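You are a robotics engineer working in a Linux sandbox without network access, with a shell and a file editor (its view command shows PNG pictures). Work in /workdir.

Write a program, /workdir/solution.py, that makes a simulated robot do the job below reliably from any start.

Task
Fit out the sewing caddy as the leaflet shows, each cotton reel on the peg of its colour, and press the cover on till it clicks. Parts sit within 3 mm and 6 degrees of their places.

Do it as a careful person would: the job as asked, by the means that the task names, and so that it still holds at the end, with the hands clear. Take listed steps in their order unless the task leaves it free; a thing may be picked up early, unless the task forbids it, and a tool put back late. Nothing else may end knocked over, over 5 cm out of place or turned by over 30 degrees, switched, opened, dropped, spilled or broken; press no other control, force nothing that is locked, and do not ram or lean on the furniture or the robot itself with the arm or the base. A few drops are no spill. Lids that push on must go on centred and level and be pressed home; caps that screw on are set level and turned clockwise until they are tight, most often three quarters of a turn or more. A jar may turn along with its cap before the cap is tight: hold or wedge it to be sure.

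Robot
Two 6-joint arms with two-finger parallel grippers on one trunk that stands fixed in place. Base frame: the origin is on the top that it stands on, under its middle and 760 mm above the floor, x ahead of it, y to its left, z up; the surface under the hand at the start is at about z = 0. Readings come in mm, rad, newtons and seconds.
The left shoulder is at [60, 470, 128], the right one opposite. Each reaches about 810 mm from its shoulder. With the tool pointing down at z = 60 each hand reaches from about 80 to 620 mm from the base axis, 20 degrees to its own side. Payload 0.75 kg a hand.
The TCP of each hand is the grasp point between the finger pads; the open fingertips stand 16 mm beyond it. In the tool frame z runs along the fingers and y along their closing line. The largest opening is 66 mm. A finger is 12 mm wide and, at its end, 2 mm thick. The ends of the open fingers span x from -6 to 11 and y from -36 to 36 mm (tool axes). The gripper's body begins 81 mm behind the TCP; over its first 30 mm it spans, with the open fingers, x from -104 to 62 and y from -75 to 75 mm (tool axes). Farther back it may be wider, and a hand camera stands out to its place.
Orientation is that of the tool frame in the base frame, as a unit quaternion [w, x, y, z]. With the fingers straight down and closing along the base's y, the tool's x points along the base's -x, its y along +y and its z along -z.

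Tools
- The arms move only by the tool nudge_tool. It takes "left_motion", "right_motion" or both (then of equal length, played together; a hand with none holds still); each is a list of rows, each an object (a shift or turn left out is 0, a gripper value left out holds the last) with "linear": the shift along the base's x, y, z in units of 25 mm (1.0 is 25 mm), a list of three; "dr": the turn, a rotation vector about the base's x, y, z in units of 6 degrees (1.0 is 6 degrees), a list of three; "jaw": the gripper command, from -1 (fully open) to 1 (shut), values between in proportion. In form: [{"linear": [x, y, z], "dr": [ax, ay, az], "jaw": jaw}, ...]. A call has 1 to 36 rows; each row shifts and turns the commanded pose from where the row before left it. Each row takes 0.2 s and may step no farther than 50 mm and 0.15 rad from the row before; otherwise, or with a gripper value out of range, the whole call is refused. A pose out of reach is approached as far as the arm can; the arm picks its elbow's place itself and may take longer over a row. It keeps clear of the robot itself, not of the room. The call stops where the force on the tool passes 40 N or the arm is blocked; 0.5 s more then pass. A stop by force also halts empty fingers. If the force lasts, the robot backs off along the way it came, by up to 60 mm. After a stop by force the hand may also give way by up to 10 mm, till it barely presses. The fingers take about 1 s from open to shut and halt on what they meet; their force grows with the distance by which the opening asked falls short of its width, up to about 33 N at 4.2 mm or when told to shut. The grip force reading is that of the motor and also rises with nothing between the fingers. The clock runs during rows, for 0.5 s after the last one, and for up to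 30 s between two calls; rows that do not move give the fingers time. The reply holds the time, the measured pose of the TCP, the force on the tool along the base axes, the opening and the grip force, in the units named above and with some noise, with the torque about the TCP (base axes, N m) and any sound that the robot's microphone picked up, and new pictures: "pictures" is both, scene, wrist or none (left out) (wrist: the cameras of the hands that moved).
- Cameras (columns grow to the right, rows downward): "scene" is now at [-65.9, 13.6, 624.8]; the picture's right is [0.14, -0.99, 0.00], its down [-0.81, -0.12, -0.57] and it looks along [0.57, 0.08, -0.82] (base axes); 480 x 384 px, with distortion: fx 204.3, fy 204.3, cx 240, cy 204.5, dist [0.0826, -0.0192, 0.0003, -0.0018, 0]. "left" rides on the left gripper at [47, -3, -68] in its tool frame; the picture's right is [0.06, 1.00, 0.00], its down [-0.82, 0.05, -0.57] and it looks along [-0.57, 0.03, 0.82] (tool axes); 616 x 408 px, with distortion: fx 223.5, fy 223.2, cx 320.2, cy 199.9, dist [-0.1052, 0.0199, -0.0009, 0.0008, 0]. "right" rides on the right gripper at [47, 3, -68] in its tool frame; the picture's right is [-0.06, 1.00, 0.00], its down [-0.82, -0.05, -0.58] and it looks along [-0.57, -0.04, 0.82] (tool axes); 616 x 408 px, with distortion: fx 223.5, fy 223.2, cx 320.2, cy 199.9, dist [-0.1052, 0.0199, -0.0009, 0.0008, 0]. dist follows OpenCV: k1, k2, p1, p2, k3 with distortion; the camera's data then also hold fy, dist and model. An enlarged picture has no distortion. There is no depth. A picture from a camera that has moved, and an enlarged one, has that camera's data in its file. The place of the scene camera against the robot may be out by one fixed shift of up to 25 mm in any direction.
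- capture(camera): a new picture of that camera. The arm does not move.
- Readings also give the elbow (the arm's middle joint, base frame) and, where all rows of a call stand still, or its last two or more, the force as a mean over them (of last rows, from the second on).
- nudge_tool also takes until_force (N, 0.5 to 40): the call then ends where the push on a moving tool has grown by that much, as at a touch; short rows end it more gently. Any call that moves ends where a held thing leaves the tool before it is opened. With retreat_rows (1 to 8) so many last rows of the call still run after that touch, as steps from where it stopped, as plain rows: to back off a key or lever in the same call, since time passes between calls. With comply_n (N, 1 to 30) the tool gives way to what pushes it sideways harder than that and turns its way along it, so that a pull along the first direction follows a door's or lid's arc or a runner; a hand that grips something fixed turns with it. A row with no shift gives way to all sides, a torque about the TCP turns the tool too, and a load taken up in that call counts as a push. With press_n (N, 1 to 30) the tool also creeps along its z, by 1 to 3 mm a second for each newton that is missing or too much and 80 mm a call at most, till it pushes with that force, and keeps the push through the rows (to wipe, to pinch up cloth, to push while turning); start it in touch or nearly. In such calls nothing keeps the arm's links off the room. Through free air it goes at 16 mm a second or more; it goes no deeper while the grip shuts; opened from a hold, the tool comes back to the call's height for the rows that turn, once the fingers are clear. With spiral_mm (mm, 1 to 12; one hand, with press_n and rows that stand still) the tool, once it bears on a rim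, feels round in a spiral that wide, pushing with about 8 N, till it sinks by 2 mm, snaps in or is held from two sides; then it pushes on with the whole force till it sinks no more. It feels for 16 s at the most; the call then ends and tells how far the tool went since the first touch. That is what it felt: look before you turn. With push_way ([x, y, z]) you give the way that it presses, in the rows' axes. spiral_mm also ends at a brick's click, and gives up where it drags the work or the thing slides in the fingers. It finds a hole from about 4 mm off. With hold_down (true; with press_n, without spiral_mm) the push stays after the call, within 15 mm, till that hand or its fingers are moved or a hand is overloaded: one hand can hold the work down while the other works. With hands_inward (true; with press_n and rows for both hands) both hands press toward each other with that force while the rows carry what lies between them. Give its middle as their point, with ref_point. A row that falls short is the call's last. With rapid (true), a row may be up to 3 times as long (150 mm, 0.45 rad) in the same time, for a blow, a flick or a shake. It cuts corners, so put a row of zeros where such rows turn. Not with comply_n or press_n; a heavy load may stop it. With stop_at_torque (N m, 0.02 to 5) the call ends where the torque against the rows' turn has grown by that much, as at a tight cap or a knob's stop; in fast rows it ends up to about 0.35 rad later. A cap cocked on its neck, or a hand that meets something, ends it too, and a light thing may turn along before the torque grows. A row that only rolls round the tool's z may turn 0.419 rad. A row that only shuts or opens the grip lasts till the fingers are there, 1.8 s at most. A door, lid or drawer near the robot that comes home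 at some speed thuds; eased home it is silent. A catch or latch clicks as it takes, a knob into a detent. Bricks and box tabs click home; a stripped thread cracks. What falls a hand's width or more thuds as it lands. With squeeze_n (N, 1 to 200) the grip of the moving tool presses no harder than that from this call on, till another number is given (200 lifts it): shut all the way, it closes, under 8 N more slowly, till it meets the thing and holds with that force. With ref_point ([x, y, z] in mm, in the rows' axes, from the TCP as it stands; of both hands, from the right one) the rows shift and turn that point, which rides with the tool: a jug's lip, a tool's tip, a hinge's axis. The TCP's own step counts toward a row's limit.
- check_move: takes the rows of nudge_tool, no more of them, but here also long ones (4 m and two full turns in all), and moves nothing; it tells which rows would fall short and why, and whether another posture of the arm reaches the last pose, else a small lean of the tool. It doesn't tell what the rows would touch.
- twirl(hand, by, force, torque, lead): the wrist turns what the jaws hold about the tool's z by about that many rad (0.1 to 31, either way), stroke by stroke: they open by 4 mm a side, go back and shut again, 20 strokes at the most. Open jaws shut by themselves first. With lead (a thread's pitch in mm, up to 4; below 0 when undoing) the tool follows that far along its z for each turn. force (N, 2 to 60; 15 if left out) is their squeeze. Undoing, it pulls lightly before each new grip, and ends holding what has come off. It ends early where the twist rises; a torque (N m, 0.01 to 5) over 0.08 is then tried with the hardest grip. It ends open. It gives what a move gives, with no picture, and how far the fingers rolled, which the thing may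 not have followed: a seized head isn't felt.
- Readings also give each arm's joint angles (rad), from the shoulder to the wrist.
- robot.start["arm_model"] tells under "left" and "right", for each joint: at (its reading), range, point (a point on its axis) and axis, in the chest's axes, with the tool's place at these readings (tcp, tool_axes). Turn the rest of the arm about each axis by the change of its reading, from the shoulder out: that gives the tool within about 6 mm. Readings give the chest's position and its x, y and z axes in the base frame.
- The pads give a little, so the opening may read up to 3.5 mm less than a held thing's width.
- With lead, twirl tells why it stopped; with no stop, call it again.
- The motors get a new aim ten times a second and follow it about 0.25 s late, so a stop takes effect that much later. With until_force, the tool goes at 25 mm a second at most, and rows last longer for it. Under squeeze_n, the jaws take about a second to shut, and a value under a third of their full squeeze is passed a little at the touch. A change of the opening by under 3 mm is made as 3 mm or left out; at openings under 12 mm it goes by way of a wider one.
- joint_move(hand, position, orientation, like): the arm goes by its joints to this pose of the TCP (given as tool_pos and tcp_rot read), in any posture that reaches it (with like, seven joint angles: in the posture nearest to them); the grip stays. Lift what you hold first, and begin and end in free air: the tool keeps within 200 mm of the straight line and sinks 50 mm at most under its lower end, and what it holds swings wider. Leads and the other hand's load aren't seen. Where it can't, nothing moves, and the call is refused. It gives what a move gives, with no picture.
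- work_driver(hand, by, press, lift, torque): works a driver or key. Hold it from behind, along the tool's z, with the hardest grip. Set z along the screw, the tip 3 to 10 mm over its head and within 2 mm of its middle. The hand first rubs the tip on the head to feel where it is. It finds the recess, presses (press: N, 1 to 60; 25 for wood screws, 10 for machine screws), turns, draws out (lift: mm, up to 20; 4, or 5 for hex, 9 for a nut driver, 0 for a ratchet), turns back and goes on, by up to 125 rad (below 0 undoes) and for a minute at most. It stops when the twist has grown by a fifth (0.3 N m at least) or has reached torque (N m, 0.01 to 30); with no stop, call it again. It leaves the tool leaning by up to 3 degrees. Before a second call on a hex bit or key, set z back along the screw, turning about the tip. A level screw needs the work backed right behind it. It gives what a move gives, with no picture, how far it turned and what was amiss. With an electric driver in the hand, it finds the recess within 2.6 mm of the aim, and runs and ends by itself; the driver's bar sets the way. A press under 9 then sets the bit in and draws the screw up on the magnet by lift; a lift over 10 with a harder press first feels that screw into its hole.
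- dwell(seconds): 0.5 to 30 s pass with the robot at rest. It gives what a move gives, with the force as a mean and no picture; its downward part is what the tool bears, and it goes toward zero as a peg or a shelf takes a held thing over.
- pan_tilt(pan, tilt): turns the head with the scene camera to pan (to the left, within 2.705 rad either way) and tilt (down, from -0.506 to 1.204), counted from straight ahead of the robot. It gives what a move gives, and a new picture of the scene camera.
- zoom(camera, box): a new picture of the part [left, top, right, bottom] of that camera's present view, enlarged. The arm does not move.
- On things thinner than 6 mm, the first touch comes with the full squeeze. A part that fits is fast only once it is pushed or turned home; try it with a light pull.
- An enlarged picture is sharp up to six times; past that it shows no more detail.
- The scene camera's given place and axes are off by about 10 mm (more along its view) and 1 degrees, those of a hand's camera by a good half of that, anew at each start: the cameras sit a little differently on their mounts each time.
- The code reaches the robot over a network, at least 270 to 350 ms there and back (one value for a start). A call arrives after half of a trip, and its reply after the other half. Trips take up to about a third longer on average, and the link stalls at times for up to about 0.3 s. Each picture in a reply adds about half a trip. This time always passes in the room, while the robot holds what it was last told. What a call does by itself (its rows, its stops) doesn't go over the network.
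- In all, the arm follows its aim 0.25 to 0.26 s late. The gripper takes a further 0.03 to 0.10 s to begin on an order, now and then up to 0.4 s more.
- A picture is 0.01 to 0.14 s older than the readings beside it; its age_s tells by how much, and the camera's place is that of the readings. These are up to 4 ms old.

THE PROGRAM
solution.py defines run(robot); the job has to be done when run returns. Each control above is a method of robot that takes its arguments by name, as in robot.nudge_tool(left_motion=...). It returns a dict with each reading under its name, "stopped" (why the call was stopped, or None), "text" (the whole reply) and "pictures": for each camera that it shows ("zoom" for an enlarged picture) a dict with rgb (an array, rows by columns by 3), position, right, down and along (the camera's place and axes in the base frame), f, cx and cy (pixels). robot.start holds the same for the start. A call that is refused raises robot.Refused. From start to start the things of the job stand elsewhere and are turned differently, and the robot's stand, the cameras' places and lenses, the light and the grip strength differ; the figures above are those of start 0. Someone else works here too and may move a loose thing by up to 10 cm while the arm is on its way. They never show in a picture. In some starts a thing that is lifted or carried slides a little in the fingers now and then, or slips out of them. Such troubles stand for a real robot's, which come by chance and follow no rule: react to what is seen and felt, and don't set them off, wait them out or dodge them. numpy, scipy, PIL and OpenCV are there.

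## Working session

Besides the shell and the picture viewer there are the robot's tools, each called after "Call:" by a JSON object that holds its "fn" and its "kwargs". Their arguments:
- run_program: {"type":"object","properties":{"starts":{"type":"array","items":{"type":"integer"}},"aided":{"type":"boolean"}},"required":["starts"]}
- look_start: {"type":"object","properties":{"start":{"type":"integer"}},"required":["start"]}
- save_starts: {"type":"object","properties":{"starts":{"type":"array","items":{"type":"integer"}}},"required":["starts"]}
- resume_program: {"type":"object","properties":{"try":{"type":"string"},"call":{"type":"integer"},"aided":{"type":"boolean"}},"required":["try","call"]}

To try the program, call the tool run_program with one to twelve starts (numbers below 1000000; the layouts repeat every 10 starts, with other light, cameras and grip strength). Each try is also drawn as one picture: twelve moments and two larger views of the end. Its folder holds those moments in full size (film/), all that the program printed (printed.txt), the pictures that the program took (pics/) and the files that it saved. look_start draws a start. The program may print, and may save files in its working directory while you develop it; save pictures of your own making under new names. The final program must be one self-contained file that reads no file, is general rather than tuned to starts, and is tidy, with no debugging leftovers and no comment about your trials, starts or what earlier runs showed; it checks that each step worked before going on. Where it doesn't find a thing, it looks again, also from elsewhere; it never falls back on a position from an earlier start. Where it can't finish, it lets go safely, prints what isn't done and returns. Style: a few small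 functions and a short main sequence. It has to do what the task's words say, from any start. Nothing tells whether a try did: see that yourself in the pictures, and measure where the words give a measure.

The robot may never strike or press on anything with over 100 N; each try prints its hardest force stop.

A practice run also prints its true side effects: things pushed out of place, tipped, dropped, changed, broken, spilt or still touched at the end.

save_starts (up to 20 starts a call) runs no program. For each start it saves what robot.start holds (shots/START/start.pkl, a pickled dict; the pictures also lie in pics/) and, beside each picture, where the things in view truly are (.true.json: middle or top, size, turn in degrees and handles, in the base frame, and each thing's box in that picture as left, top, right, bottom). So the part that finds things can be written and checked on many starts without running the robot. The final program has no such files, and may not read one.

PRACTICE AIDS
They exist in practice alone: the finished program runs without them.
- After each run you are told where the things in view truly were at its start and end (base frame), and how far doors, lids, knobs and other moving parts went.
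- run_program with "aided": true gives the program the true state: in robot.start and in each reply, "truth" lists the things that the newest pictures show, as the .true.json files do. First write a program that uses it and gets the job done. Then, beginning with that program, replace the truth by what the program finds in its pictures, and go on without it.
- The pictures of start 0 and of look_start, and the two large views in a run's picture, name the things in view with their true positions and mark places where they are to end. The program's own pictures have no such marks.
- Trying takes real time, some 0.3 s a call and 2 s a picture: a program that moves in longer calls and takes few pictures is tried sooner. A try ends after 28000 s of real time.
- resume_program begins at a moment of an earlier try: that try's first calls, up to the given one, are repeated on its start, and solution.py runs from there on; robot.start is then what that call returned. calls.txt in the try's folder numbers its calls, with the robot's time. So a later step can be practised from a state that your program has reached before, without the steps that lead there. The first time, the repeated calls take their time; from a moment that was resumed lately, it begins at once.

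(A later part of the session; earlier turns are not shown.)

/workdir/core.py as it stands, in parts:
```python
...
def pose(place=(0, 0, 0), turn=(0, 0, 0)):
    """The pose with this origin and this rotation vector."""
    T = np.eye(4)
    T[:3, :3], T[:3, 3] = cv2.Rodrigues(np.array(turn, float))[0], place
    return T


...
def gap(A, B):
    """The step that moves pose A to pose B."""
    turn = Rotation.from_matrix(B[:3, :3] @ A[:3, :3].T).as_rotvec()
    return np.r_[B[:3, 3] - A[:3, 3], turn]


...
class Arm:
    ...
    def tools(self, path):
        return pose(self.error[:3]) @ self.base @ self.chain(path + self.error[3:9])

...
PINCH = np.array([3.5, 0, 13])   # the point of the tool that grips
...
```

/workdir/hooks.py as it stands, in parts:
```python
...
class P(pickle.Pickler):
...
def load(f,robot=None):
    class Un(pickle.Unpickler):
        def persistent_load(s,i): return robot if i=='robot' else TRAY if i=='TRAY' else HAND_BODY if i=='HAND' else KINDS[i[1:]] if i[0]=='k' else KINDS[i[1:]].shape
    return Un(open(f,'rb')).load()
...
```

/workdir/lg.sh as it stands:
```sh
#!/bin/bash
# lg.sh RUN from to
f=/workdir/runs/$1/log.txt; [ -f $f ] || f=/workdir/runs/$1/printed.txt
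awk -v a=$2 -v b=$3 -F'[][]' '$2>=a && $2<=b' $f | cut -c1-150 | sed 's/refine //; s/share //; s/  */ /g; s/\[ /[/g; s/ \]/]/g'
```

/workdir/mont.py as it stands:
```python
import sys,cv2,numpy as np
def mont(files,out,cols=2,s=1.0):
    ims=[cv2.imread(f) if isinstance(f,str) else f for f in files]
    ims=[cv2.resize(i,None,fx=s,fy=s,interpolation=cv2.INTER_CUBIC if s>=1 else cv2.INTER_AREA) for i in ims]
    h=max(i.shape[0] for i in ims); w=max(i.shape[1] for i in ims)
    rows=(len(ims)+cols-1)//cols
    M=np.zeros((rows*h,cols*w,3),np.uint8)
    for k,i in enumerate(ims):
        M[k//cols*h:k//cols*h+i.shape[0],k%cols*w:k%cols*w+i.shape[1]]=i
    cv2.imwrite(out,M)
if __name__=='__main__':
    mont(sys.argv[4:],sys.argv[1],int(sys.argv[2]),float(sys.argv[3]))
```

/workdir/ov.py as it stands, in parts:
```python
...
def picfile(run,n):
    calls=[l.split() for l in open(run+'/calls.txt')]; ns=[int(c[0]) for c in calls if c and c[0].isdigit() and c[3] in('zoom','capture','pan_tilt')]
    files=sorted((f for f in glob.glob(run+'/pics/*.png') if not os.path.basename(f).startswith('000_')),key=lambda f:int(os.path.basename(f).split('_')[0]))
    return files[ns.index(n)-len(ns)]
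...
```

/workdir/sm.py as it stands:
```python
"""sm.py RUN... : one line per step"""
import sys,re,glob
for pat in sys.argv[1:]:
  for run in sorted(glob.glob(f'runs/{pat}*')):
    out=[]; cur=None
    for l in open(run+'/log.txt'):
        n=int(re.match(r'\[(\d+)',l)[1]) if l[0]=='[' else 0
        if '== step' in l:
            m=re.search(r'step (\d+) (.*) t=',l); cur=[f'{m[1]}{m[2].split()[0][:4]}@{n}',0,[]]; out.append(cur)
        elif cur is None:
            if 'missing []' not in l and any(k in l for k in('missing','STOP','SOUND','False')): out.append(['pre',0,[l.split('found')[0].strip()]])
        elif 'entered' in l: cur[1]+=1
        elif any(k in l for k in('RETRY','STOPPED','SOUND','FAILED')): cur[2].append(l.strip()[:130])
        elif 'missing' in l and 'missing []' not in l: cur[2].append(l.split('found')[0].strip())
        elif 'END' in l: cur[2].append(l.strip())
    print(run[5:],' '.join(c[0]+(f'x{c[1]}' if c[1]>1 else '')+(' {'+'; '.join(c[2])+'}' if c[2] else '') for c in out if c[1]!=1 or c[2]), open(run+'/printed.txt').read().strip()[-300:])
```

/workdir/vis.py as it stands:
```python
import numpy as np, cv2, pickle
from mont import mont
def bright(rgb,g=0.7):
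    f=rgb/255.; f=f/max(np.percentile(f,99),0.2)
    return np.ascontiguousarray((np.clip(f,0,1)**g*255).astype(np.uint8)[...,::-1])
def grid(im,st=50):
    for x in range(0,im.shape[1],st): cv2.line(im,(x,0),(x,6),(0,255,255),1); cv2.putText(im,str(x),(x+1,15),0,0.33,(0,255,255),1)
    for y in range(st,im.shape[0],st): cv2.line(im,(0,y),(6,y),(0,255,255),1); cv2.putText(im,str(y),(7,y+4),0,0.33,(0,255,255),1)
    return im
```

Call:
{"fn": "run_program", "kwargs": {"starts": [32,33,34,36,37,38,39]}}

```text
start 32: the program ran to its end; ended at 1079 s after 656 calls; force stops 0; side effects: none; picture: runs/026_start32/film.png
truly, at the start (base frame, mm): reel rack middle [408.0, 65.0, 35.0], turned -90.0 degrees; red cotton reel middle [392.0, 242.0, 29.0], turned -90.0 degrees; orange cotton reel middle [491.0, 266.0, 29.0], turned 14.0 degrees; yellow cotton reel middle [325.0, 242.0, 29.0], turned -90.0 degrees; green cotton reel middle [416.0, 419.0, 12.0], turned -176.0 degrees; blue cotton reel middle [348.0, 365.0, 29.0], turned 33.0 degrees; purple cotton reel middle [377.0, 319.0, 29.0], turned 66.0 degrees; long divider middle [460.0, 65.0, 27.0], turned -90.0 degrees; short divider middle [490.0, 140.0, 27.0], turned -90.0 degrees; short divider middle [490.0, -10.0, 27.0], turned -90.0 degrees; needle wheel middle [58.0, 222.0, 9.0], turned 55.0 degrees; tape measure middle [195.0, 242.0, 18.0], turned -90.0 degrees; pin cushion middle [325.0, 302.0, 25.0], turned -90.0 degrees; brass thimble middle [195.0, 302.0, 20.0], turned -90.0 degrees; white bobbin middle [206.0, 455.0, 6.0], turned -126.0 degrees; white bobbin middle [256.0, 293.0, 15.0], turned -80.0 degrees
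truly, at the end (base frame, mm): reel rack middle [323.0, 64.0, 31.0], turned -90.0 degrees; red cotton reel middle [327.0, 163.0, 41.0], turned -104.0 degrees; orange cotton reel middle [327.0, 123.0, 41.0], turned -31.0 degrees; yellow cotton reel middle [327.0, 83.0, 41.0], turned -119.0 degrees; green cotton reel middle [327.0, 43.0, 41.0], turned 34.0 degrees; blue cotton reel middle [327.0, 3.0, 41.0], turned -11.0 degrees; purple cotton reel middle [327.0, -37.0, 41.0], turned 24.0 degrees; long divider middle [293.0, 63.0, 31.0], turned 90.0 degrees; short divider middle [232.0, 106.0, 31.0], turned 0.0 degrees; short divider middle [234.0, 21.0, 31.0], turned 0.0 degrees; needle wheel middle [213.0, 148.0, 28.0], turned 100.0 degrees; tape measure middle [212.0, -22.0, 28.0], turned -165.0 degrees; pin cushion middle [213.0, 63.0, 35.0], turned 166.0 degrees; white bobbin middle [264.0, -21.0, 25.0], turned 60.0 degrees; white bobbin middle [264.0, -21.0, 48.0], turned -97.0 degrees; white bobbin middle [264.0, -21.0, 37.0], turned 3.0 degrees

start 33: the program ran to its end; ended at 1052 s after 721 calls; force stops 0; side effects: none; picture: runs/026_start33/film.png
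truly, at the start (base frame, mm): reel rack middle [408.0, 15.0, 35.0], turned -90.0 degrees; red cotton reel middle [392.0, 192.0, 29.0], turned -90.0 degrees; orange cotton reel middle [539.0, 234.0, 12.0], turned 97.0 degrees; yellow cotton reel middle [325.0, 192.0, 29.0], turned -90.0 degrees; green cotton reel middle [421.0, 318.0, 29.0], turned 86.0 degrees; blue cotton reel middle [193.0, 421.0, 20.0], turned 156.0 degrees; purple cotton reel middle [392.0, 252.0, 29.0], turned -90.0 degrees; long divider middle [460.0, 15.0, 27.0], turned -90.0 degrees; short divider middle [490.0, 90.0, 27.0], turned -90.0 degrees; short divider middle [490.0, -60.0, 27.0], turned -90.0 degrees; needle wheel middle [77.0, 181.0, 9.0], turned -176.0 degrees; tape measure middle [195.0, 192.0, 18.0], turned -90.0 degrees; pin cushion middle [325.0, 252.0, 25.0], turned -90.0 degrees; brass thimble middle [226.0, 241.0, 20.0], turned 109.0 degrees; white bobbin middle [333.0, 428.0, 6.0], turned 124.0 degrees; white bobbin middle [152.0, 249.0, 10.0], turned 84.0 degrees
truly, at the end (base frame, mm): reel rack middle [322.0, 15.0, 31.0], turned -90.0 degrees; red cotton reel middle [327.0, 115.0, 41.0], turned -103.0 degrees; orange cotton reel middle [326.0, 75.0, 41.0], turned -40.0 degrees; yellow cotton reel middle [326.0, 34.0, 41.0], turned -104.0 degrees; green cotton reel middle [326.0, -5.0, 41.0], turned 41.0 degrees; blue cotton reel middle [325.0, -45.0, 41.0], turned -144.0 degrees; purple cotton reel middle [325.0, -85.0, 41.0], turned -136.0 degrees; long divider middle [292.0, 13.0, 31.0], turned -90.0 degrees; short divider middle [232.0, -28.0, 31.0], turned 0.0 degrees; short divider middle [233.0, 58.0, 31.0], turned 180.0 degrees; needle wheel middle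 [212.0, 99.0, 28.0], turned -131.0 degrees; tape measure middle [212.0, -71.0, 28.0], turned -165.0 degrees; pin cushion middle [211.0, 15.0, 35.0], turned 179.0 degrees; brass thimble middle [226.0, 241.0, 20.0], turned 109.0 degrees; white bobbin middle [333.0, 428.0, 6.0], turned 124.0 degrees; white bobbin middle [151.0, 249.0, 10.0], turned 84.0 degrees
Stopped: the chalk pencil cannot be gripped. Not fitted: chalk pencil, needle case, thimble, bobbin, bobbin, bobbin, cover

start 34: the program ran to its end; ended at 1053 s after 670 calls; force stops 0; side effects: none; picture: runs/026_start34/film.png
truly, at the start (base frame, mm): reel rack middle [458.0, 15.0, 35.0], turned -90.0 degrees; red cotton reel middle [442.0, 192.0, 29.0], turned -90.0 degrees; orange cotton reel middle [540.0, 187.0, 29.0], turned 139.0 degrees; yellow cotton reel middle [375.0, 192.0, 29.0], turned -90.0 degrees; green cotton reel middle [482.0, 369.0, 12.0], turned 4.0 degrees; blue cotton reel middle [119.0, 167.0, 20.0], turned -22.0 degrees; purple cotton reel middle [442.0, 252.0, 29.0], turned -90.0 degrees; long divider middle [510.0, 15.0, 27.0], turned -90.0 degrees; short divider middle [540.0, 90.0, 27.0], turned -90.0 degrees; short divider middle [540.0, -60.0, 27.0], turned -90.0 degrees; needle wheel middle [219.0, 442.0, 9.0], turned -12.0 degrees; tape measure middle [217.0, 201.0, 18.0], turned -175.0 degrees; pin cushion middle [375.0, 252.0, 25.0], turned -90.0 degrees; brass thimble middle [310.0, 229.0, 20.0], turned 70.0 degrees; white bobbin middle [245.0, 356.0, 6.0], turned 141.0 degrees; white bobbin middle [304.0, 263.0, 15.0], turned 1.0 degrees
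truly, at the end (base frame, mm): reel rack middle [373.0, 14.0, 31.0], turned -90.0 degrees; red cotton reel middle [376.0, 114.0, 41.0], turned -105.0 degrees; orange cotton reel middle [376.0, 74.0, 41.0], turned 95.0 degrees; yellow cotton reel middle [377.0, 34.0, 41.0], turned -119.0 degrees; green cotton reel middle [377.0, -6.0, 41.0], turned 145.0 degrees; blue cotton reel middle [377.0, -46.0, 41.0], turned -22.0 degrees; purple cotton reel middle [378.0, -86.0, 41.0], turned -150.0 degrees; long divider middle [343.0, 14.0, 31.0], turned -90.0 degrees; short divider middle [283.0, 57.0, 31.0], turned 0.0 degrees; short divider middle [282.0, -28.0, 31.0], turned 180.0 degrees; needle wheel middle [263.0, 99.0, 28.0], turned -12.0 degrees; tape measure middle [263.0, -71.0, 28.0], turned -176.0 degrees; pin cushion middle [263.0, 14.0, 35.0], turned 166.0 degrees; brass thimble middle [315.0, 98.0, 30.0], turned 54.0 degrees; white bobbin middle [315.0, -71.0, 25.0], turned -160.0 degrees; white bobbin middle [314.0, -70.0, 48.0], turned -27.0 degrees

start 36: the program ran to its end; ended at 1290 s after 866 calls; force stops 0; side effects: none; picture: runs/026_start36/film.png
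truly, at the start (base frame, mm): reel rack middle [458.0, 15.0, 35.0], turned -90.0 degrees; red cotton reel middle [442.0, 192.0, 29.0], turned -90.0 degrees; orange cotton reel middle [510.0, 192.0, 29.0], turned -90.0 degrees; yellow cotton reel middle [375.0, 192.0, 29.0], turned -90.0 degrees; green cotton reel middle [473.0, 361.0, 12.0], turned 0.0 degrees; blue cotton reel middle [237.0, 426.0, 20.0], turned 80.0 degrees; purple cotton reel middle [476.0, 263.0, 29.0], turned 82.0 degrees; long divider middle [510.0, 15.0, 27.0], turned -90.0 degrees; short divider middle [540.0, 90.0, 27.0], turned -90.0 degrees; short divider middle [540.0, -60.0, 27.0], turned -90.0 degrees; needle wheel middle [400.0, 420.0, 9.0], turned -55.0 degrees; tape measure middle [245.0, 192.0, 18.0], turned -90.0 degrees; pin cushion middle [375.0, 252.0, 25.0], turned -90.0 degrees; brass thimble middle [245.0, 252.0, 20.0], turned -90.0 degrees; white bobbin middle [81.0, 207.0, 6.0], turned 64.0 degrees; white bobbin middle [304.0, 239.0, 15.0], turned 119.0 degrees
truly, at the end (base frame, mm): reel rack middle [428.0, 593.0, 25.0], turned 10.0 degrees; red cotton reel middle [330.0, 581.0, 33.0], turned 21.0 degrees; orange cotton reel middle [369.0, 587.0, 34.0], turned -43.0 degrees; yellow cotton reel middle [408.0, 594.0, 34.0], turned 0.0 degrees; green cotton reel middle [448.0, 600.0, 35.0], turned -132.0 degrees; blue cotton reel middle [487.0, 608.0, 36.0], turned 14.0 degrees; purple cotton reel middle [549.0, 544.0, 22.0], turned -157.0 degrees; long divider middle [434.0, 563.0, 25.0], turned 9.0 degrees; short divider middle [485.0, 513.0, 27.0], turned 99.0 degrees; short divider middle [402.0, 499.0, 26.0], turned -81.0 degrees; needle wheel middle [346.0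, 479.0, 27.0], turned 25.0 degrees; tape measure middle [593.0, 336.0, 9.0], turned 59.0 degrees; pin cushion middle [237.0, 230.0, 25.0], turned 165.0 degrees; brass thimble middle [354.0, 522.0, 24.0], turned 16.0 degrees; white bobbin middle [521.0, 602.0, 22.0], turned -49.0 degrees; white bobbin middle [315.0, -68.0, 27.0], turned 104.0 degrees
Stopped: the bobbin cannot be gripped. Not fitted: bobbin, cover

start 37: the program crashed; ended at 1009 s after 677 calls; force stops 0; side effects: none; picture: runs/026_start37/film.png
truly, at the start (base frame, mm): reel rack middle [458.0, 15.0, 35.0], turned -90.0 degrees; red cotton reel middle [442.0, 192.0, 29.0], turned -90.0 degrees; orange cotton reel middle [508.0, 174.0, 29.0], turned -41.0 degrees; yellow cotton reel middle [375.0, 192.0, 29.0], turned -90.0 degrees; green cotton reel middle [586.0, 302.0, 12.0], turned -90.0 degrees; blue cotton reel middle [406.0, 388.0, 20.0], turned 49.0 degrees; purple cotton reel middle [457.0, 273.0, 29.0], turned 123.0 degrees; long divider middle [510.0, 15.0, 27.0], turned -90.0 degrees; short divider middle [540.0, 90.0, 27.0], turned -90.0 degrees; short divider middle [540.0, -60.0, 27.0], turned -90.0 degrees; needle wheel middle [158.0, 182.0, 9.0], turned 3.0 degrees; tape measure middle [245.0, 192.0, 18.0], turned -90.0 degrees; pin cushion middle [375.0, 252.0, 25.0], turned -90.0 degrees; brass thimble middle [245.0, 252.0, 20.0], turned -90.0 degrees; white bobbin middle [231.0, 347.0, 11.0], turned 51.0 degrees; white bobbin middle [310.0, 252.0, 15.0], turned -90.0 degrees
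truly, at the end (base frame, mm): reel rack middle [372.0, 14.0, 31.0], turned -90.0 degrees; red cotton reel middle [375.0, 114.0, 41.0], turned -104.0 degrees; orange cotton reel middle [375.0, 74.0, 41.0], turned -85.0 degrees; yellow cotton reel middle [375.0, 34.0, 41.0], turned -118.0 degrees; green cotton reel middle [375.0, -6.0, 41.0], turned 51.0 degrees; blue cotton reel middle [376.0, -46.0, 41.0], turned -10.0 degrees; purple cotton reel middle [375.0, -86.0, 41.0], turned 62.0 degrees; long divider middle [342.0, 14.0, 31.0], turned -90.0 degrees; short divider middle [282.0, -27.0, 31.0], turned 0.0 degrees; short divider middle [282.0, 57.0, 31.0], turned 180.0 degrees; needle wheel middle [263.0, 99.0, 28.0], turned 32.0 degrees; tape measure middle [262.0, -70.0, 28.0], turned -91.0 degrees; pin cushion middle [262.0, 14.0, 35.0], turned 166.0 degrees; brass thimble middle [315.0, 99.0, 30.0], turned -104.0 degrees; white bobbin middle [231.0, 347.0, 11.0], turned 52.0 degrees; white bobbin middle [314.0, -71.0, 37.0], turned -104.0 degrees
Stopped: the right arm is stuck. Not fitted: bobbin, cover
Traceback (most recent call last):
  File "solution.py", line 3, in run
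    def run(robot): hooks.main(robot)
                    ~~~~~~~~~~^^^^^^^
  File "/workdir/hooks.py", line 104, in main
    if path is None: core.run(Proxy(robot))
                     ~~~~~~~~^^^^^^^^^^^^^^
  File "/workdir/core.py", line 1525, in run
    stand_clear(bench)
    ~~~~~~~~~~~^^^^^^^
  File "/workdir/core.py", line 1472, in stand_clear
    park(arm)
    ~~~~^^^^^
  File "/workdir/core.py", line 986, in park
    raise Unfinished(f'the {arm.side} arm is stuck')
core.Unfinished: the right arm is stuck

start 38: the program ran to its end; ended at 1227 s after 855 calls; force stops 0; side effects: none; picture: runs/026_start38/film.png
truly, at the start (base frame, mm): reel rack middle [458.0, 15.0, 35.0], turned -90.0 degrees; red cotton reel middle [442.0, 192.0, 29.0], turned -90.0 degrees; orange cotton reel middle [574.0, 199.0, 20.0], turned 134.0 degrees; yellow cotton reel middle [375.0, 192.0, 29.0], turned -90.0 degrees; green cotton reel middle [460.0, 300.0, 29.0], turned -17.0 degrees; blue cotton reel middle [69.0, 219.0, 20.0], turned 10.0 degrees; purple cotton reel middle [458.0, 241.0, 29.0], turned -38.0 degrees; long divider middle [510.0, 15.0, 27.0], turned -90.0 degrees; short divider middle [540.0, 90.0, 27.0], turned -90.0 degrees; short divider middle [540.0, -60.0, 27.0], turned -90.0 degrees; needle wheel middle [265.0, 328.0, 18.0], turned 3.0 degrees; tape measure middle [245.0, 192.0, 18.0], turned -90.0 degrees; pin cushion middle [380.0, 268.0, 25.0], turned -58.0 degrees; brass thimble middle [195.0, 186.0, 11.0], turned 154.0 degrees; white bobbin middle [408.0, 386.0, 6.0], turned -168.0 degrees; white bobbin middle [260.0, 240.0, 15.0], turned -79.0 degrees
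truly, at the end (base frame, mm): reel rack middle [373.0, 14.0, 31.0], turned -90.0 degrees; red cotton reel middle [376.0, 113.0, 41.0], turned -106.0 degrees; orange cotton reel middle [376.0, 73.0, 41.0], turned 90.0 degrees; yellow cotton reel middle [377.0, 33.0, 41.0], turned -118.0 degrees; green cotton reel middle [377.0, -7.0, 41.0], turned -62.0 degrees; blue cotton reel middle [377.0, -47.0, 41.0], turned 38.0 degrees; purple cotton reel middle [377.0, -87.0, 41.0], turned -84.0 degrees; long divider middle [342.0, 13.0, 31.0], turned -90.0 degrees; short divider middle [282.0, -28.0, 31.0], turned 0.0 degrees; short divider middle [282.0, 57.0, 31.0], turned 180.0 degrees; needle wheel middle [263.0, 99.0, 28.0], turned -12.0 degrees; tape measure middle [263.0, -72.0, 28.0], turned -90.0 degrees; pin cushion middle [263.0, 14.0, 35.0], turned -167.0 degrees; brass thimble middle [195.0, 186.0, 11.0], turned 154.0 degrees; white bobbin middle [408.0, 386.0, 6.0], turned -168.0 degrees; white bobbin middle [260.0, 240.0, 15.0], turned -79.0 degrees
Stopped: the needle case was not found. Not fitted: needle case, thimble, bobbin, bobbin, bobbin, cover

start 39: the program ran to its end; ended at 1212 s after 780 calls; force stops 0; side effects: none; picture: runs/026_start39/film.png
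truly, at the start (base frame, mm): reel rack middle [458.0, 15.0, 35.0], turned -90.0 degrees; red cotton reel middle [442.0, 192.0, 29.0], turned -90.0 degrees; orange cotton reel middle [510.0, 192.0, 29.0], turned -90.0 degrees; yellow cotton reel middle [375.0, 192.0, 29.0], turned -90.0 degrees; green cotton reel middle [487.0, 325.0, 29.0], turned 169.0 degrees; blue cotton reel middle [347.0, 413.0, 20.0], turned -15.0 degrees; purple cotton reel middle [430.0, 239.0, 29.0], turned -174.0 degrees; long divider middle [510.0, 15.0, 27.0], turned -90.0 degrees; short divider middle [540.0, 90.0, 27.0], turned -90.0 degrees; short divider middle [540.0, -60.0, 27.0], turned -90.0 degrees; needle wheel middle [244.0, 345.0, 16.0], turned 32.0 degrees; tape measure middle [194.0, 196.0, 14.0], turned -170.0 degrees; pin cushion middle [375.0, 252.0, 25.0], turned -90.0 degrees; brass thimble middle [245.0, 252.0, 20.0], turned -90.0 degrees; white bobbin middle [311.0, 349.0, 10.0], turned 84.0 degrees; white bobbin middle [296.0, 227.0, 15.0], turned -168.0 degrees
truly, at the end (base frame, mm): reel rack middle [372.0, 14.0, 31.0], turned -90.0 degrees; red cotton reel middle [377.0, 113.0, 41.0], turned -106.0 degrees; orange cotton reel middle [376.0, 73.0, 41.0], turned -107.0 degrees; yellow cotton reel middle [376.0, 33.0, 41.0], turned -120.0 degrees; green cotton reel middle [376.0, -7.0, 41.0], turned 123.0 degrees; blue cotton reel middle [375.0, -47.0, 41.0], turned -77.0 degrees; purple cotton reel middle [375.0, -87.0, 41.0], turned 139.0 degrees; long divider middle [342.0, 13.0, 31.0], turned -90.0 degrees; short divider middle [282.0, 56.0, 31.0], turned 0.0 degrees; short divider middle [282.0, -28.0, 31.0], turned 180.0 degrees; needle wheel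 middle [263.0, 98.0, 28.0], turned -103.0 degrees; tape measure middle [262.0, -72.0, 28.0], turned -66.0 degrees; pin cushion middle [262.0, 13.0, 35.0], turned -180.0 degrees; white bobbin middle [314.0, -71.0, 48.0], turned -52.0 degrees; white bobbin middle [314.0, -71.0, 37.0], turned 180.0 degrees; white bobbin middle [314.0, -71.0, 25.0], turned -65.0 degrees
```

```bash
cd /workdir; python3 sm.py 026 | cut -c1-1800
```

```text
026_start32 0reel@58 {[65] STOPPED nudge_tool stopped in row 6 (left hand): the held thing left the tool; the commanded pose is now the measured one; [65] RETRY the reel rack is not in the fingers} 8shor@295 {[304]   settled in 3 [-0.6 -0.6 -4.3] yaw 0.2 FAILED; [304] RETRY the hand does not get round the short divider} 16bobb@529x2 19cove@614 {[648] SOUND 'snap'; [656] END t=1079} 
026_start33 5blue@185 {[193]   settled in 3 [-4.9  9.7 37.6] yaw -0.1 FAILED; [193] RETRY the hand does not get round the blue reel} 8shor@305 {[308] RETRY the short divider cannot be gripped} 9long@370x2 13chal@493 {[493] RETRY the chalk pencil cannot be gripped} 13chal@527 {[527] RETRY the chalk pencil cannot be gripped} 13chal@559 {[559] RETRY the chalk pencil cannot be gripped} 13chal@591 {[591] RETRY the chalk pencil cannot be gripped} 13chal@623 {[623] RETRY the chalk pencil cannot be gripped} 13chal@655 {[655] RETRY the chalk pencil cannot be gripped} 13chal@687 {[687] RETRY the chalk pencil cannot be gripped; [721] END t=1052} Stopped: the chalk pencil cannot be gripped. Not fitted: chalk pencil, needle case, thimble, bobbin, bobbin, bobbin, cover
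026_start34 6purp@230 {[248]   settled in 3 [ 0.1  0.9 -3.7] yaw 0.1 FAILED} 9long@314x6 17bobb@585 {[604]   settled in 6 [ 1.   1.1 -3.5] yaw -0.2 FAILED} 19cove@633 {[662] SOUND 'snap'; [670] END t=1052} 
026_start36 9long@298x2 16bobb@489x2 {[520]   settled in 3 [-2.1  1.5 -3.1] yaw -0.2 FAILED; [522] RETRY the bobbin is not in the fingers; [525] SOUND 'thud'} 16bobb@556x3 {[557] SOUND 'thud, thud'; [585]   settled in 6 [ 0.7  0.6 -3.9] yaw 0.0 FAILED} 18bobb@630 {[630] RETRY the bobbin cannot be gripped} 18bobb@664 {[666] RETRY the bobbin is not where it was} 18bobb@700 {[700] RETRY the bobbin cannot be gripped} 18bobb@732 {[732] RETRY the bobbin cannot be gripped} 18bobb@764 {[766] RETRY the bobbin is not where it was} 18bobb@800 {[800] RETRY the bobbin cannot be gripped} 18bobb@832 {[832] RETRY the bobbin cannot be gripped; [866] END t=1290} Stopped: the bobbin cannot be gripped. Not fitted: bobbin, cover
026_start37 6purp@212x2 {[243]   settled in 3 [ 1.  -0.7  4.4] yaw 0.1 FAILED} 7shor@250x6 8shor@336x2 12tape@451x2 18bobb@612 {[612] RETRY the bobbin cannot be gripped} 18bobb@651 {[654] RETRY the bobbin cannot be gripped} workdir/core.py", line 1525, in run
    stand_clear(bench)
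    ~~~~~~~~~~~^^^^^^^
  File "/workdir/core.py", line 1472, in stand_clear
    park(arm)
    ~~~~^^^^^
  File "/workdir/core.py", line 986, in park
    raise Unfinished(f'the {arm.side} arm is stuck')
core.Unfinished: the right arm is stuck
026_start38 9long@308x4 11pin@411 {[418] STOPPED nudge_tool stopped in row 7 (left hand): the held thing left the tool; the commanded pose is now the measured one; [418] RETRY the pin cushion is not in the fingers} 13chal@496x2 14need@531 {[560] RETRY the needle case did not stay where it was put} 14need@594 {[596] RETRY the needle case is not where it was} 14need@630 {[634] RETRY the needle case is not where it was; [668]   survey missing ['needle case']} 14need@668 {[670]   survey missing ['needle case']; [672]   survey missing ['needle case']; [674]   survey missing ['needle case']; [676]   survey missing ['needle case']; [678]   survey missing ['needle case']; [680]   survey missing ['needle case']; [682]   survey missing ['needle case']; [684]   survey missing ['needle case']; [687]   survey missing ['needle case']; [689]   survey missing ['needle case']; [689] RETRY the needle case was not found} 14need@723 {[725] RETRY the needle case is not where it was} 14need@760 {[764] RETRY the needle case is not where it was; [798]   survey missing ['needle case']} 14need@798 {[800]   survey missing ['needle case']; [802]   survey missing ['needle case']; [804]   survey missing ['needle case']; [806]   survey missing ['needle case']; [808]   survey missing ['needle case']; [810]   survey missing ['needle case']; [812]   survey missing ['needle case']; [814]   survey missing ['needle case']; [817]   survey missing ['needle case']; [819]   survey missing ['needle case']; [819] RETRY the needle case was not found; [855] END t=1227} Stopped: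 the needle case was not found. Not fitted: needle case, thimble, bobbin, bobbin, bobbin, cover
026_start39 9long@287x4 10need@362x2 15thim@508 {[533] RETRY the thimble did not stay where it was put} 15thim@561 {[568] RETRY the thimble could not be gripped} 19cove@693x4 {[772] SOUND 'snap'; [780] END t=1212} 
```

View /workdir/runs/026_start36/film.png

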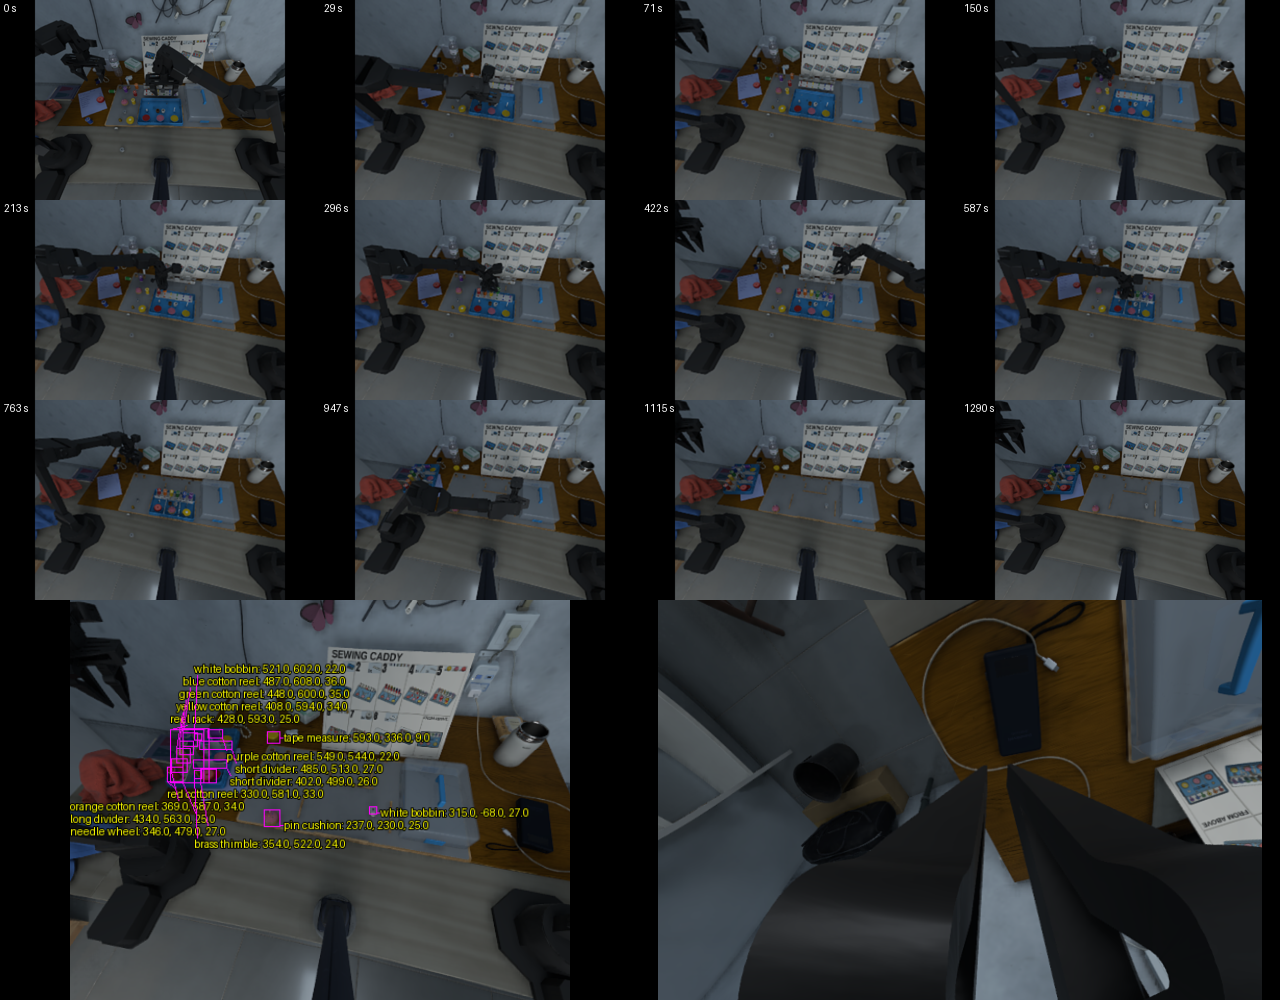

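```bash
cd /workdir; ./lg.sh 026_start36 489 600
```

```text
[489] thimble [0.9 -0.7 -0.8 -0.1 0. 0.] 0.94 n 66 at [2.9 84.3 29.2] axis [0. 0.1] agree 0.44 confirm<let_go
[489] == step 16 bobbin t=828
[489] plan l0.5 -90/20>-30/20 at [-230.8 191.4 5.] tilt 0
[491] bobbin [-0. 0.9 1.1 -0.4 0. 0.] 0.79 n 122 at [-231. 190.2 5.7] axis [0. 0.4] agree 1.00 sight<approach
[491] plan l0.2 -90/20>-30/20 at [-231. 190.2 5.7] tilt 0
[493] bobbin [-0.1 0.1 0.1 -0.3 0.3 -0.] 0.86 n 134 at [-231.1 190.3 5.8] axis [0.3 0.7] agree 1.00 confirm<pick
[494] settled in 0 [0. -0.7 -1.] yaw -0.1 
[495] grip 0.0 -> 19.0 F34 moved [-1.4 -1.2 0.3]
[499] bobbin [1.6 -1. -1.5 -1. -2.5 0.] 0.60 n 181 at [1. -86.6 89.8] axis [-1.8 1.1] agree 0.98 in_hand<look_at_seat
[502] bobbin [0.1 0. -0.1 0.4 -0.1 0.] 0.60 n 182 at [0.6 -87. 71.6] axis [-0.3 -0.2] agree 0.98 in_hand<look_at_seat
[509] settled in 7 [-0.4 -0.1 -1.3] yaw -0.1 
[510] entered [1.2 -0.7 6.3] F [-1.9 6.7 0.8]
[513] bobbin [-3.2 1.8 -3.9 2.7 4.6 -0.1] 0.13 n 25 at [9.1 -82.3 22.2] axis [3.8 -1.9] agree 0.25 in_hand<look_at_seat
[513] bobbin [0.5 -0.1 12.4 -14.3 -27. 0.2] 0.33 n 78 at [12.8 -84.2 38.5] axis [-26.4 14.3] agree 0.42 in_hand<look_at_seat
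[517] bobbin [-0.6 0.3 0.6 2.4 1.1 0.4] 0.37 n 102 at [-20.5 -43.4 63.] axis [1.1 -2.6] agree 0.89 in_hand<look_at_seat
[517] bobbin [-1.3 0.8 1. 5.5 4.1 -0.5] 0.41 n 119 at [-21.2 -42.9 63.4] axis [4.1 -5.7] agree 0.86 in_hand<look_at_seat
[520] settled in 3 [-2.1 1.5 -3.1] yaw -0.2 FAILED
[521] entered [1.9 -2.7 5.] F [7.6 -11.7 6.7]
[522] RETRY the bobbin is not in the fingers
[525] SOUND 'thud'
[556] survey missing [] found [('cover', 68, -257, 50, 0), ('bobbin', -119, 250, 10, 92), ('bobbin', -8, 225, 14, 0), ('bobbin', 262, -83, 11, 43)]
[556] == step 16 bobbin t=898
[556] plan l2.5 -172/-47>-0/45 at [-119.2 250.1 10.2] tilt 92
[557] SOUND 'thud, thud'
[558] bobbin [0.4 0.1 -0.8 -0.2 1.6 1.] 0.85 n 140 at [-118.8 248.6 6.7] axis [-56.7 -7.9] agree 1.00 sight<approach
[558] plan l2.8 -172/-44>-0/45 at [-118.8 248.6 6.7] tilt 89
[560] bobbin [-0.9 0.3 0.8 0. -0. -0.] 0.82 n 133 at [-119.7 249. 7.5] axis [-56.8 -7.9] agree 1.00 confirm<pick
[561] settled in 0 [0.2 0.1 0.2] yaw -0.0 
[562] grip 0.0 -> 19.2 F33 moved [0.1 -0.3 0.1]
[565] calib False [0. 0. 0. 0. 0. 0.]
[566] bobbin [0.3 -0.2 0.2 0.3 -0.3 -0.3] 0.79 n 253 at [1.5 -85. 95.2] axis [-0.6 -0.3] agree 0.99 in_hand<look_at_seat
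[568] calib False [0. 0. 0. 0. 0. 0.]
[569] bobbin [0. -0. 0. -0. -0. -0.4] 0.81 n 260 at [-0.1 -85.9 71.9] axis [0.1 0.1] agree 0.99 in_hand<look_at_seat
[571] settled in 2 [0. -0. -0.3] yaw -0.0 
[572] entered [-0.3 0.1 0.2] F [-0.9 5.2 -0.5]
[574] calib False [0. 0. 0. 0. 0. 0.]
[575] bobbin [0. 0. 0. 0. 0. 0.] 0.00 n 0 at [0.5 -85.7 20.1] axis [-0.2 -0.1] agree 0.00 in_hand<look_at_seat
[575] bobbin [-1.7 -0.9 6.8 -3. -11.8 0.6] 0.57 n 30 at [-1.3 -86.7 26.9] axis [-11.8 2.8] agree 0.62 in_hand<look_at_seat
[578] calib False [0. 0. 0. 0. 0. 0.]
[579] bobbin [-7.8 -0.4 1.5 0.5 -11.1 -1.1] 0.30 n 96 at [-5.3 -83.3 72.9] axis [-11.1 -0.3] agree 0.94 in_hand<look_at_seat
[579] bobbin [-4.8 0.5 -1. -1.1 -29.9 -1.7] 0.29 n 86 at [-2.3 -82.4 70.3] axis [-28.6 1.6] agree 0.96 in_hand<look_at_seat
[585] settled in 6 [0.7 0.6 -3.9] yaw 0.0 FAILED
[586] entered [-0.3 0.1 0.4] F [-0.5 1.6 -0.1]
[588] calib False [0. 0. 0. 0. 0. 0.]
[589] bobbin [-0.2 0.2 -2.1 -1.2 9.4 1.] 0.41 n 123 at [1.9 -82.4 24.6] axis [8.9 1.2] agree 0.99 in_hand<look_at_seat
[589] bobbin [6.3 1.7 -9.8 1.5 22.8 -3.6] 0.84 n 178 at [8.4 -80.8 16.9] axis [21.8 -2.2] agree 1.00 in_hand<look_at_seat
[592] calib False [0. 0. 0. 0. 0. 0.]
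[593] bobbin [0.1 0. -0.1 0.1 0. -0.2] 0.78 n 251 at [0.5 -83.8 65.2] axis [0.2 -0.8] agree 0.99 in_hand<look_at_seat
[597] settled in 4 [-0.3 -0.5 0.] yaw 0.1 
[598] entered [-0.1 -0.1 4.5] F [-0.3 1.7 -0.4]
[600] calib False [0. 0. 0. 0. 0. 0.]
```

```bash
cd /workdir; export OMP_NUM_THREADS=1 OPENBLAS_NUM_THREADS=1; python3 ov.py 026_start36 0502 0505 0514 0517 0578 0581
```

```text
0502_bobbin.pkl [0. 0. 0. 0. 0. 0.] 0.60 182
0517_bobbin.pkl [0. 0. 0. 0. 0. 0.] 0.41 119
```

```bash
cd /workdir; export OMP_NUM_THREADS=1 OPENBLAS_NUM_THREADS=1; cat > mv.py <<'EOF'
"""mv.py RUN from to : moves"""
from hooks import *
import glob
run,a,b=sys.argv[1],int(sys.argv[2]),int(sys.argv[3])
M=load(f'runs/{run}/moves.pkl'); st=sorted(glob.glob(f'runs/{run}/state_*'),key=lambda f:int(f[:-4].split('_')[-1]))
bench,_=load([f for f in st if int(f[:-4].split('_')[-1])<=a][-1])
for m in M:
    if a<=m['n']<=b:
        r=bench.arms[m['side']=='right']; P=lambda q:r.tools(q[None])[0]@pose(PINCH)
        g,h=P(m['path'][-1]),P(m['q'])
        print(m['n'],m['side'][0],len(m['path'])-1,'to',g[:3,3],'miss',gap(g,h)/U,'F',m['force'],'w%.1f'%m['opening'],'' if m['free'] else 'C',(m['stop'] or '')[:40])
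EOF
cat > pv.py <<'EOF'
"""pv.py RUN n... : pictures by call number"""
from ov import *
from vis import bright
ims=[]
for n in sys.argv[2:]:
    im=bright(np.float32(Image.open(picfile('runs/'+sys.argv[1],int(n))).convert('RGB'))); cv2.putText(im,n,(5,18),0,.55,(0,255,255),1); ims.append(im)
mont(ims,'v/a.png',2 if len(ims) in (2,4) else 3,1 if len(ims)<=4 else .8)
EOF
python3 mv.py 026_start36 496 526; python3 pv.py 026_start36 501 502 512 513 516 517
```

```text
496 l 6 to [-232.5  188.4   92.1] miss [ 1.1 -2.3  2.3 -0.7 -0.1  0.5] F [1.5, 1.0, 0.9] w18.6  
497 l 12 to [  2. -85.  92.] miss [-2.3 -0.8  0.7 -0.1  0.6  0.1] F [-2.2, 4.7, 0.3] w18.6  
500 l 2 to [  1.  -84.1  74. ] miss [-1.6 -2.1  0.9 -0.1 -0.2  0.1] F [-1.5, 4.7, -0.7] w18.6  
503 l 1 to [  0.9 -84.   71.3] miss [-1.8 -1.8 -0.1  0.1  0.1  0. ] F [-1.0, 1.5, 0.0] w18.6  
504 l 1 to [  0.8 -84.1  71.3] miss [-0.4 -1.3 -1.1 -0.3  0.1 -0. ] F [1.3, -1.4, -1.2] w18.6  
505 l 1 to [  0.8 -84.1  70.1] miss [-0.4 -1.2 -0.  -0.4  0.1 -0.2] F [2.6, -8.0, 1.5] w18.6  
506 l 1 to [  0.8 -84.1  70. ] miss [-0.8 -0.3 -0.1  0.1  0.1 -0.1] F [-0.4, 0.3, -0.5] w18.6  
507 l 1 to [  0.8 -84.1  70. ] miss [-0.6 -0.3 -0.  -0.1  0.2 -0.1] F [-0.2, -0.8, -0.6] w18.6  
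508 l 1 to [  0.8 -84.1  70.1] miss [ 1.   0.6  0.2  0.2 -0.3 -0.2] F [0.2, 0.5, -0.7] w18.6  
509 l 1 to [  0.8 -84.1  70.1] miss [-0.4 -0.1 -0.1 -0.1  0.  -0.1] F [-0.3, -1.4, 0.7] w18.6  
510 l 2 to [  0.8 -84.2  59.3] miss [ 1.1 -0.6  6.2 -0.5 -0.3 -0.2] F [-1.9, 6.7, 0.8] w18.6 C 
511 l 6 to [  0.9 -84.   24.3] miss [10.   0.4  5.3 -0.7 -0.8  0.6] F [4.2, -6.0, 1.6] w16.3 C 
514 l 5 to [ 10.7 -83.3  62. ] miss [ 0.1  0.2 -2.8  0.4 -0.   0.1] F [2.1, -5.6, -0.1] w16.3 C 
515 l 6 to [-25.4 -41.6  54.3] miss [-0.6  1.   1.4  0.  -0.   0.2] F [-3.6, 5.7, -0.5] w16.3  
518 l 4 to [-13.2 -62.3  54.8] miss [ 1.1 -0.5  4.5 -0.3 -0.4 -0.2] F [-0.1, 0.4, 0.2] w16.3  
519 l 1 to [-13.2 -62.3  54.8] miss [ 0.1  0.3 -1.6  0.1  0.1  0.2] F [2.8, -6.5, 1.5] w16.3  
520 l 2 to [ -2.3 -83.3  59.9] miss [-2.1  1.5 -3.1  0.6  0.4 -0.2] F [-4.1, 9.3, -2.2] w16.1  
521 l 2 to [ -2.3 -83.3  47.9] miss [ 2.  -2.7  4.9 -0.7 -0.6  0.2] F [7.6, -11.7, 6.7] w16.1 C 
522 l 6 to [ -9.2 -70.   11. ] miss [-0.2 -8.9 12.3 -2.4 -1.  -0.1] F [4.4, -12.5, 7.7] w0.8 C 
523 l 4 to [-15.8 -66.4  81.3] miss [  0.2  -1.  -16.    0.8   0.4   0.1] F [9.4, -18.4, -2.5] w0.0 C 
525 l 26 to [  4.2 535.7 284.6] miss [-1.7 -1.2 -4.9 -0.1  0.9 -0. ] F [1.1, 0.4, -4.1] w0.0  
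```

View /workdir/v/a.png

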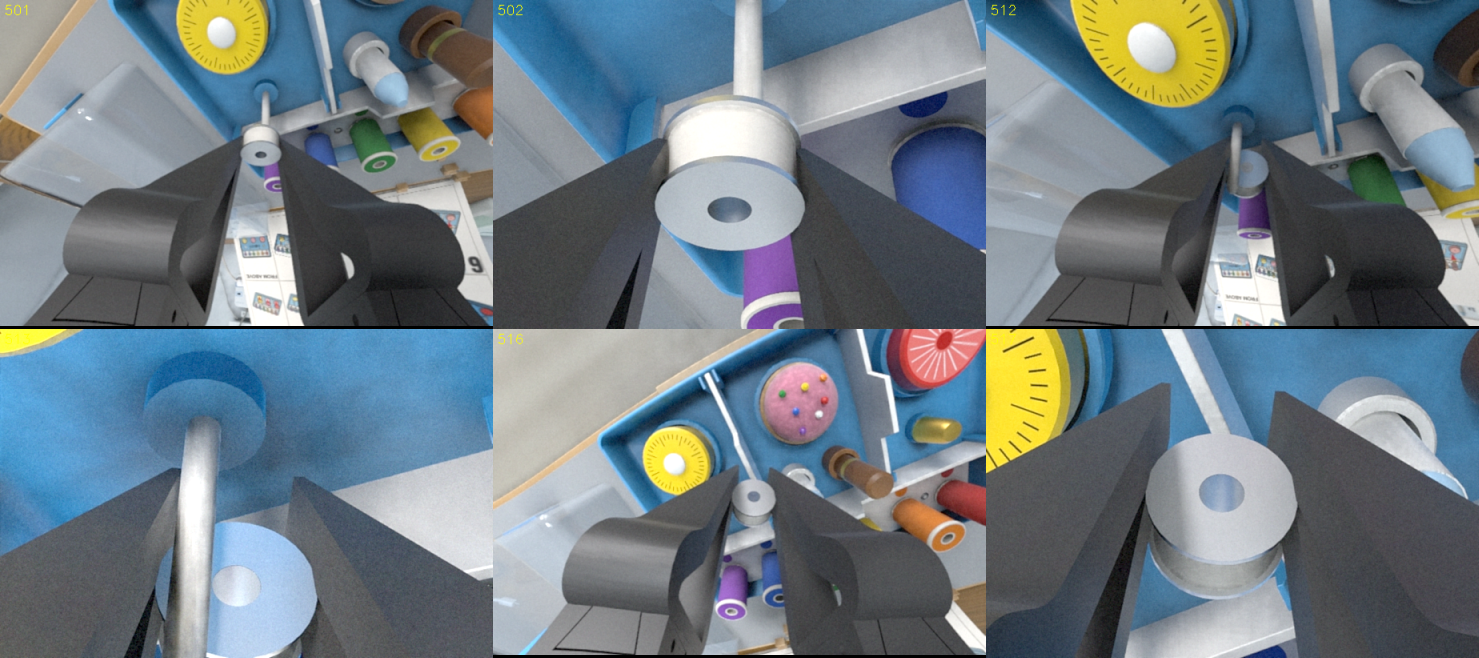

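```bash
cd /workdir; export OMP_NUM_THREADS=1 OPENBLAS_NUM_THREADS=1; ./lg.sh 026_start38 531 600; python3 mv.py 026_start38 538 561; python3 pv.py 026_start38 546 547 556 557 560 596
```

```text
[531] chalk pencil [0.3 -0.2 0.9 -0.2 -0. -0.] 0.75 n 60 at [0.3 -17.2 42.9] axis [-0. 0.2] agree 0.98 confirm<let_go
[531] == step 14 needle case t=817
[531] plan l0.0 -15/15>-60/15 at [157.6 361.1 28.8] tilt 0
[533] needle case [0.1 0. -0. 0.2 0. 0.] 0.86 n 106 at [155.5 361.8 28.4] axis [0. -0.2] agree 0.84 sight<approach
[533] plan l0.0 -15/15>-60/15 at [155.5 361.8 28.4] tilt 0
[535] needle case [-0.1 0.1 -0.8 0. 0.2 0.] 0.87 n 107 at [155.5 361.8 27.7] axis [0.2 -0.2] agree 0.79 confirm<pick
[537] settled in 1 [0.6 -0.3 -0.6] yaw 0.0 
[538] grip 0.0 -> 13.7 F29 moved [0.4 0.2 0.2]
[542] needle case [-0.6 0.4 -0.1 0.5 0.1 0.4] 0.82 n 191 at [-1.5 17.6 113.1] axis [0.1 -0.5] agree 0.09 in_hand<look_at_seat
[545] needle case [0. -0. -0.1 0.1 0.1 0.] 0.76 n 179 at [-0.2 15.3 64.2] axis [-0. -0.1] agree 0.05 in_hand<look_at_seat
[553] settled in 8 [0.8 1. 1.1] yaw 0.0 
[554] entered [-0.2 0.6 0.4] F [-0.1 0.5 0.6]
[557] needle case [-0.6 0.8 0.3 2.5 1.9 0.4] 0.79 n 152 at [0.2 16. 41.2] axis [1.8 -2.2] agree 0.06 in_hand<look_at_seat
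[558] grip 20.0 -> 19.8 F0 moved [-0.2 1. -0.1]
[560] needle case [-0.2 -0.1 0.1 0.4 0.4 -0.] 0.72 n 73 at [-0.2 16.9 41.1] axis [0.4 -0.4] agree 0.28 confirm<let_go
[560] RETRY the needle case did not stay where it was put
[594] survey missing [] found [('cover', 68, -257, 50, 0), ('bobbin', 96, 372, 6, 0), ('thimble', -117, 171, 11, 0), ('bobbin', -2, 177, 15, 0), ('b
[594] == step 14 needle case t=874
[594] plan l2.4 -167/3>-75/40 at [20.4 17.2 33.9] tilt 38
[596] RETRY the needle case is not where it was
539 l 6 to [156.6 361.7 123. ] miss [ 1.  -0.   0.6 -0.1 -0.2  0. ] F [2.8, -1.3, 0.2] w13.7  
540 l 13 to [  0.  17. 123.] miss [-1.3  0.6 -0.3  0.1 -0.1  0.2] F [-1.5, 3.4, -2.0] w13.7  
543 l 4 to [ 0.8 16.8 72.8] miss [-1.1 -1.6  1.2  0.1 -0.1 -0.1] F [-1.7, 1.3, -0.6] w13.7  
546 l 1 to [ 0.6 16.7 70. ] miss [-1.1 -1.4  1.3 -0.1 -0.  -0.2] F [-0.9, 0.4, 0.6] w13.7  
547 l 1 to [ 0.4 16.5 71.1] miss [-0.6 -1.1  0.2 -0.4  0.1 -0.1] F [1.3, -1.9, 0.9] w13.7  
548 l 1 to [ 0.4 16.6 71.1] miss [-0.6 -1.1  0.1 -0.3  0.1 -0.1] F [0.8, -1.0, -0.3] w13.7  
549 l 1 to [ 0.4 16.6 71. ] miss [ 0.4  1.1 -0.2  0.4 -0.3 -0.3] F [-0.3, 0.3, -0.4] w13.7  
550 l 1 to [ 0.4 16.6 71. ] miss [ 1.2 -0.1  0.1 -0.1 -0.3  0. ] F [1.9, -1.9, -0.1] w13.7  
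551 l 1 to [ 0.4 16.6 70.9] miss [-0.4 -0.7  0.6 -0.2  0.2  0.1] F [1.0, -1.1, -0.3] w13.7  
552 l 1 to [ 0.4 16.6 71.4] miss [-0.5 -0.6  0.1 -0.2  0.1  0.1] F [1.0, -0.7, -1.3] w13.7  
553 l 1 to [ 0.4 16.6 71.4] miss [ 0.7  0.8 -0.3  0.3 -0.3  0. ] F [1.9, -2.7, 0.4] w13.7  
554 l 2 to [ 0.7 16.1 58. ] miss [-0.1  0.5  0.3  0.1  0.1  0.1] F [-0.1, 0.5, 0.6] w13.7 C 
555 l 2 to [ 0.6 16.7 47.2] miss [ 0.1 -1.4  3.7 -0.2 -0.1  0. ] F [0.0, 0.0, 5.6] w13.7 C 
559 l 3 to [ 1.1 15.7 85.9] miss [-0.3  0.6 -1.6  0.3  0.1  0. ] F [1.3, -3.4, -1.0] w19.8  
561 l 3 to [  1.4  15.6 119.3] miss [-0.7 -0.7 -0.6  0.1  0.2  0.1] F [1.4, -3.8, 0.9] w19.8 C Traceback (most recent call last):
  File "/workdir/pv.py", line 6, in <module>
    im=bright(np.float32(Image.open(picfile('runs/'+sys.argv[1],int(n))).convert('RGB'))); cv2.putText(im,n,(5,18),0,.55,(0,255,255),1); ims.append(im)
                                    ~~~~~~~^^^^^^^^^^^^^^^^^^^^^^^^^^^^
  File "/workdir/ov.py", line 9, in picfile
    return files[ns.index(n)-len(ns)]
                 ~~~~~~~~^^^
ValueError: 546 is not in list
```

```bash
cd /workdir; export OMP_NUM_THREADS=1 OPENBLAS_NUM_THREADS=1; python3 pv.py 026_start38 535 542 545 556 557 560
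```

```text
(no output)
```

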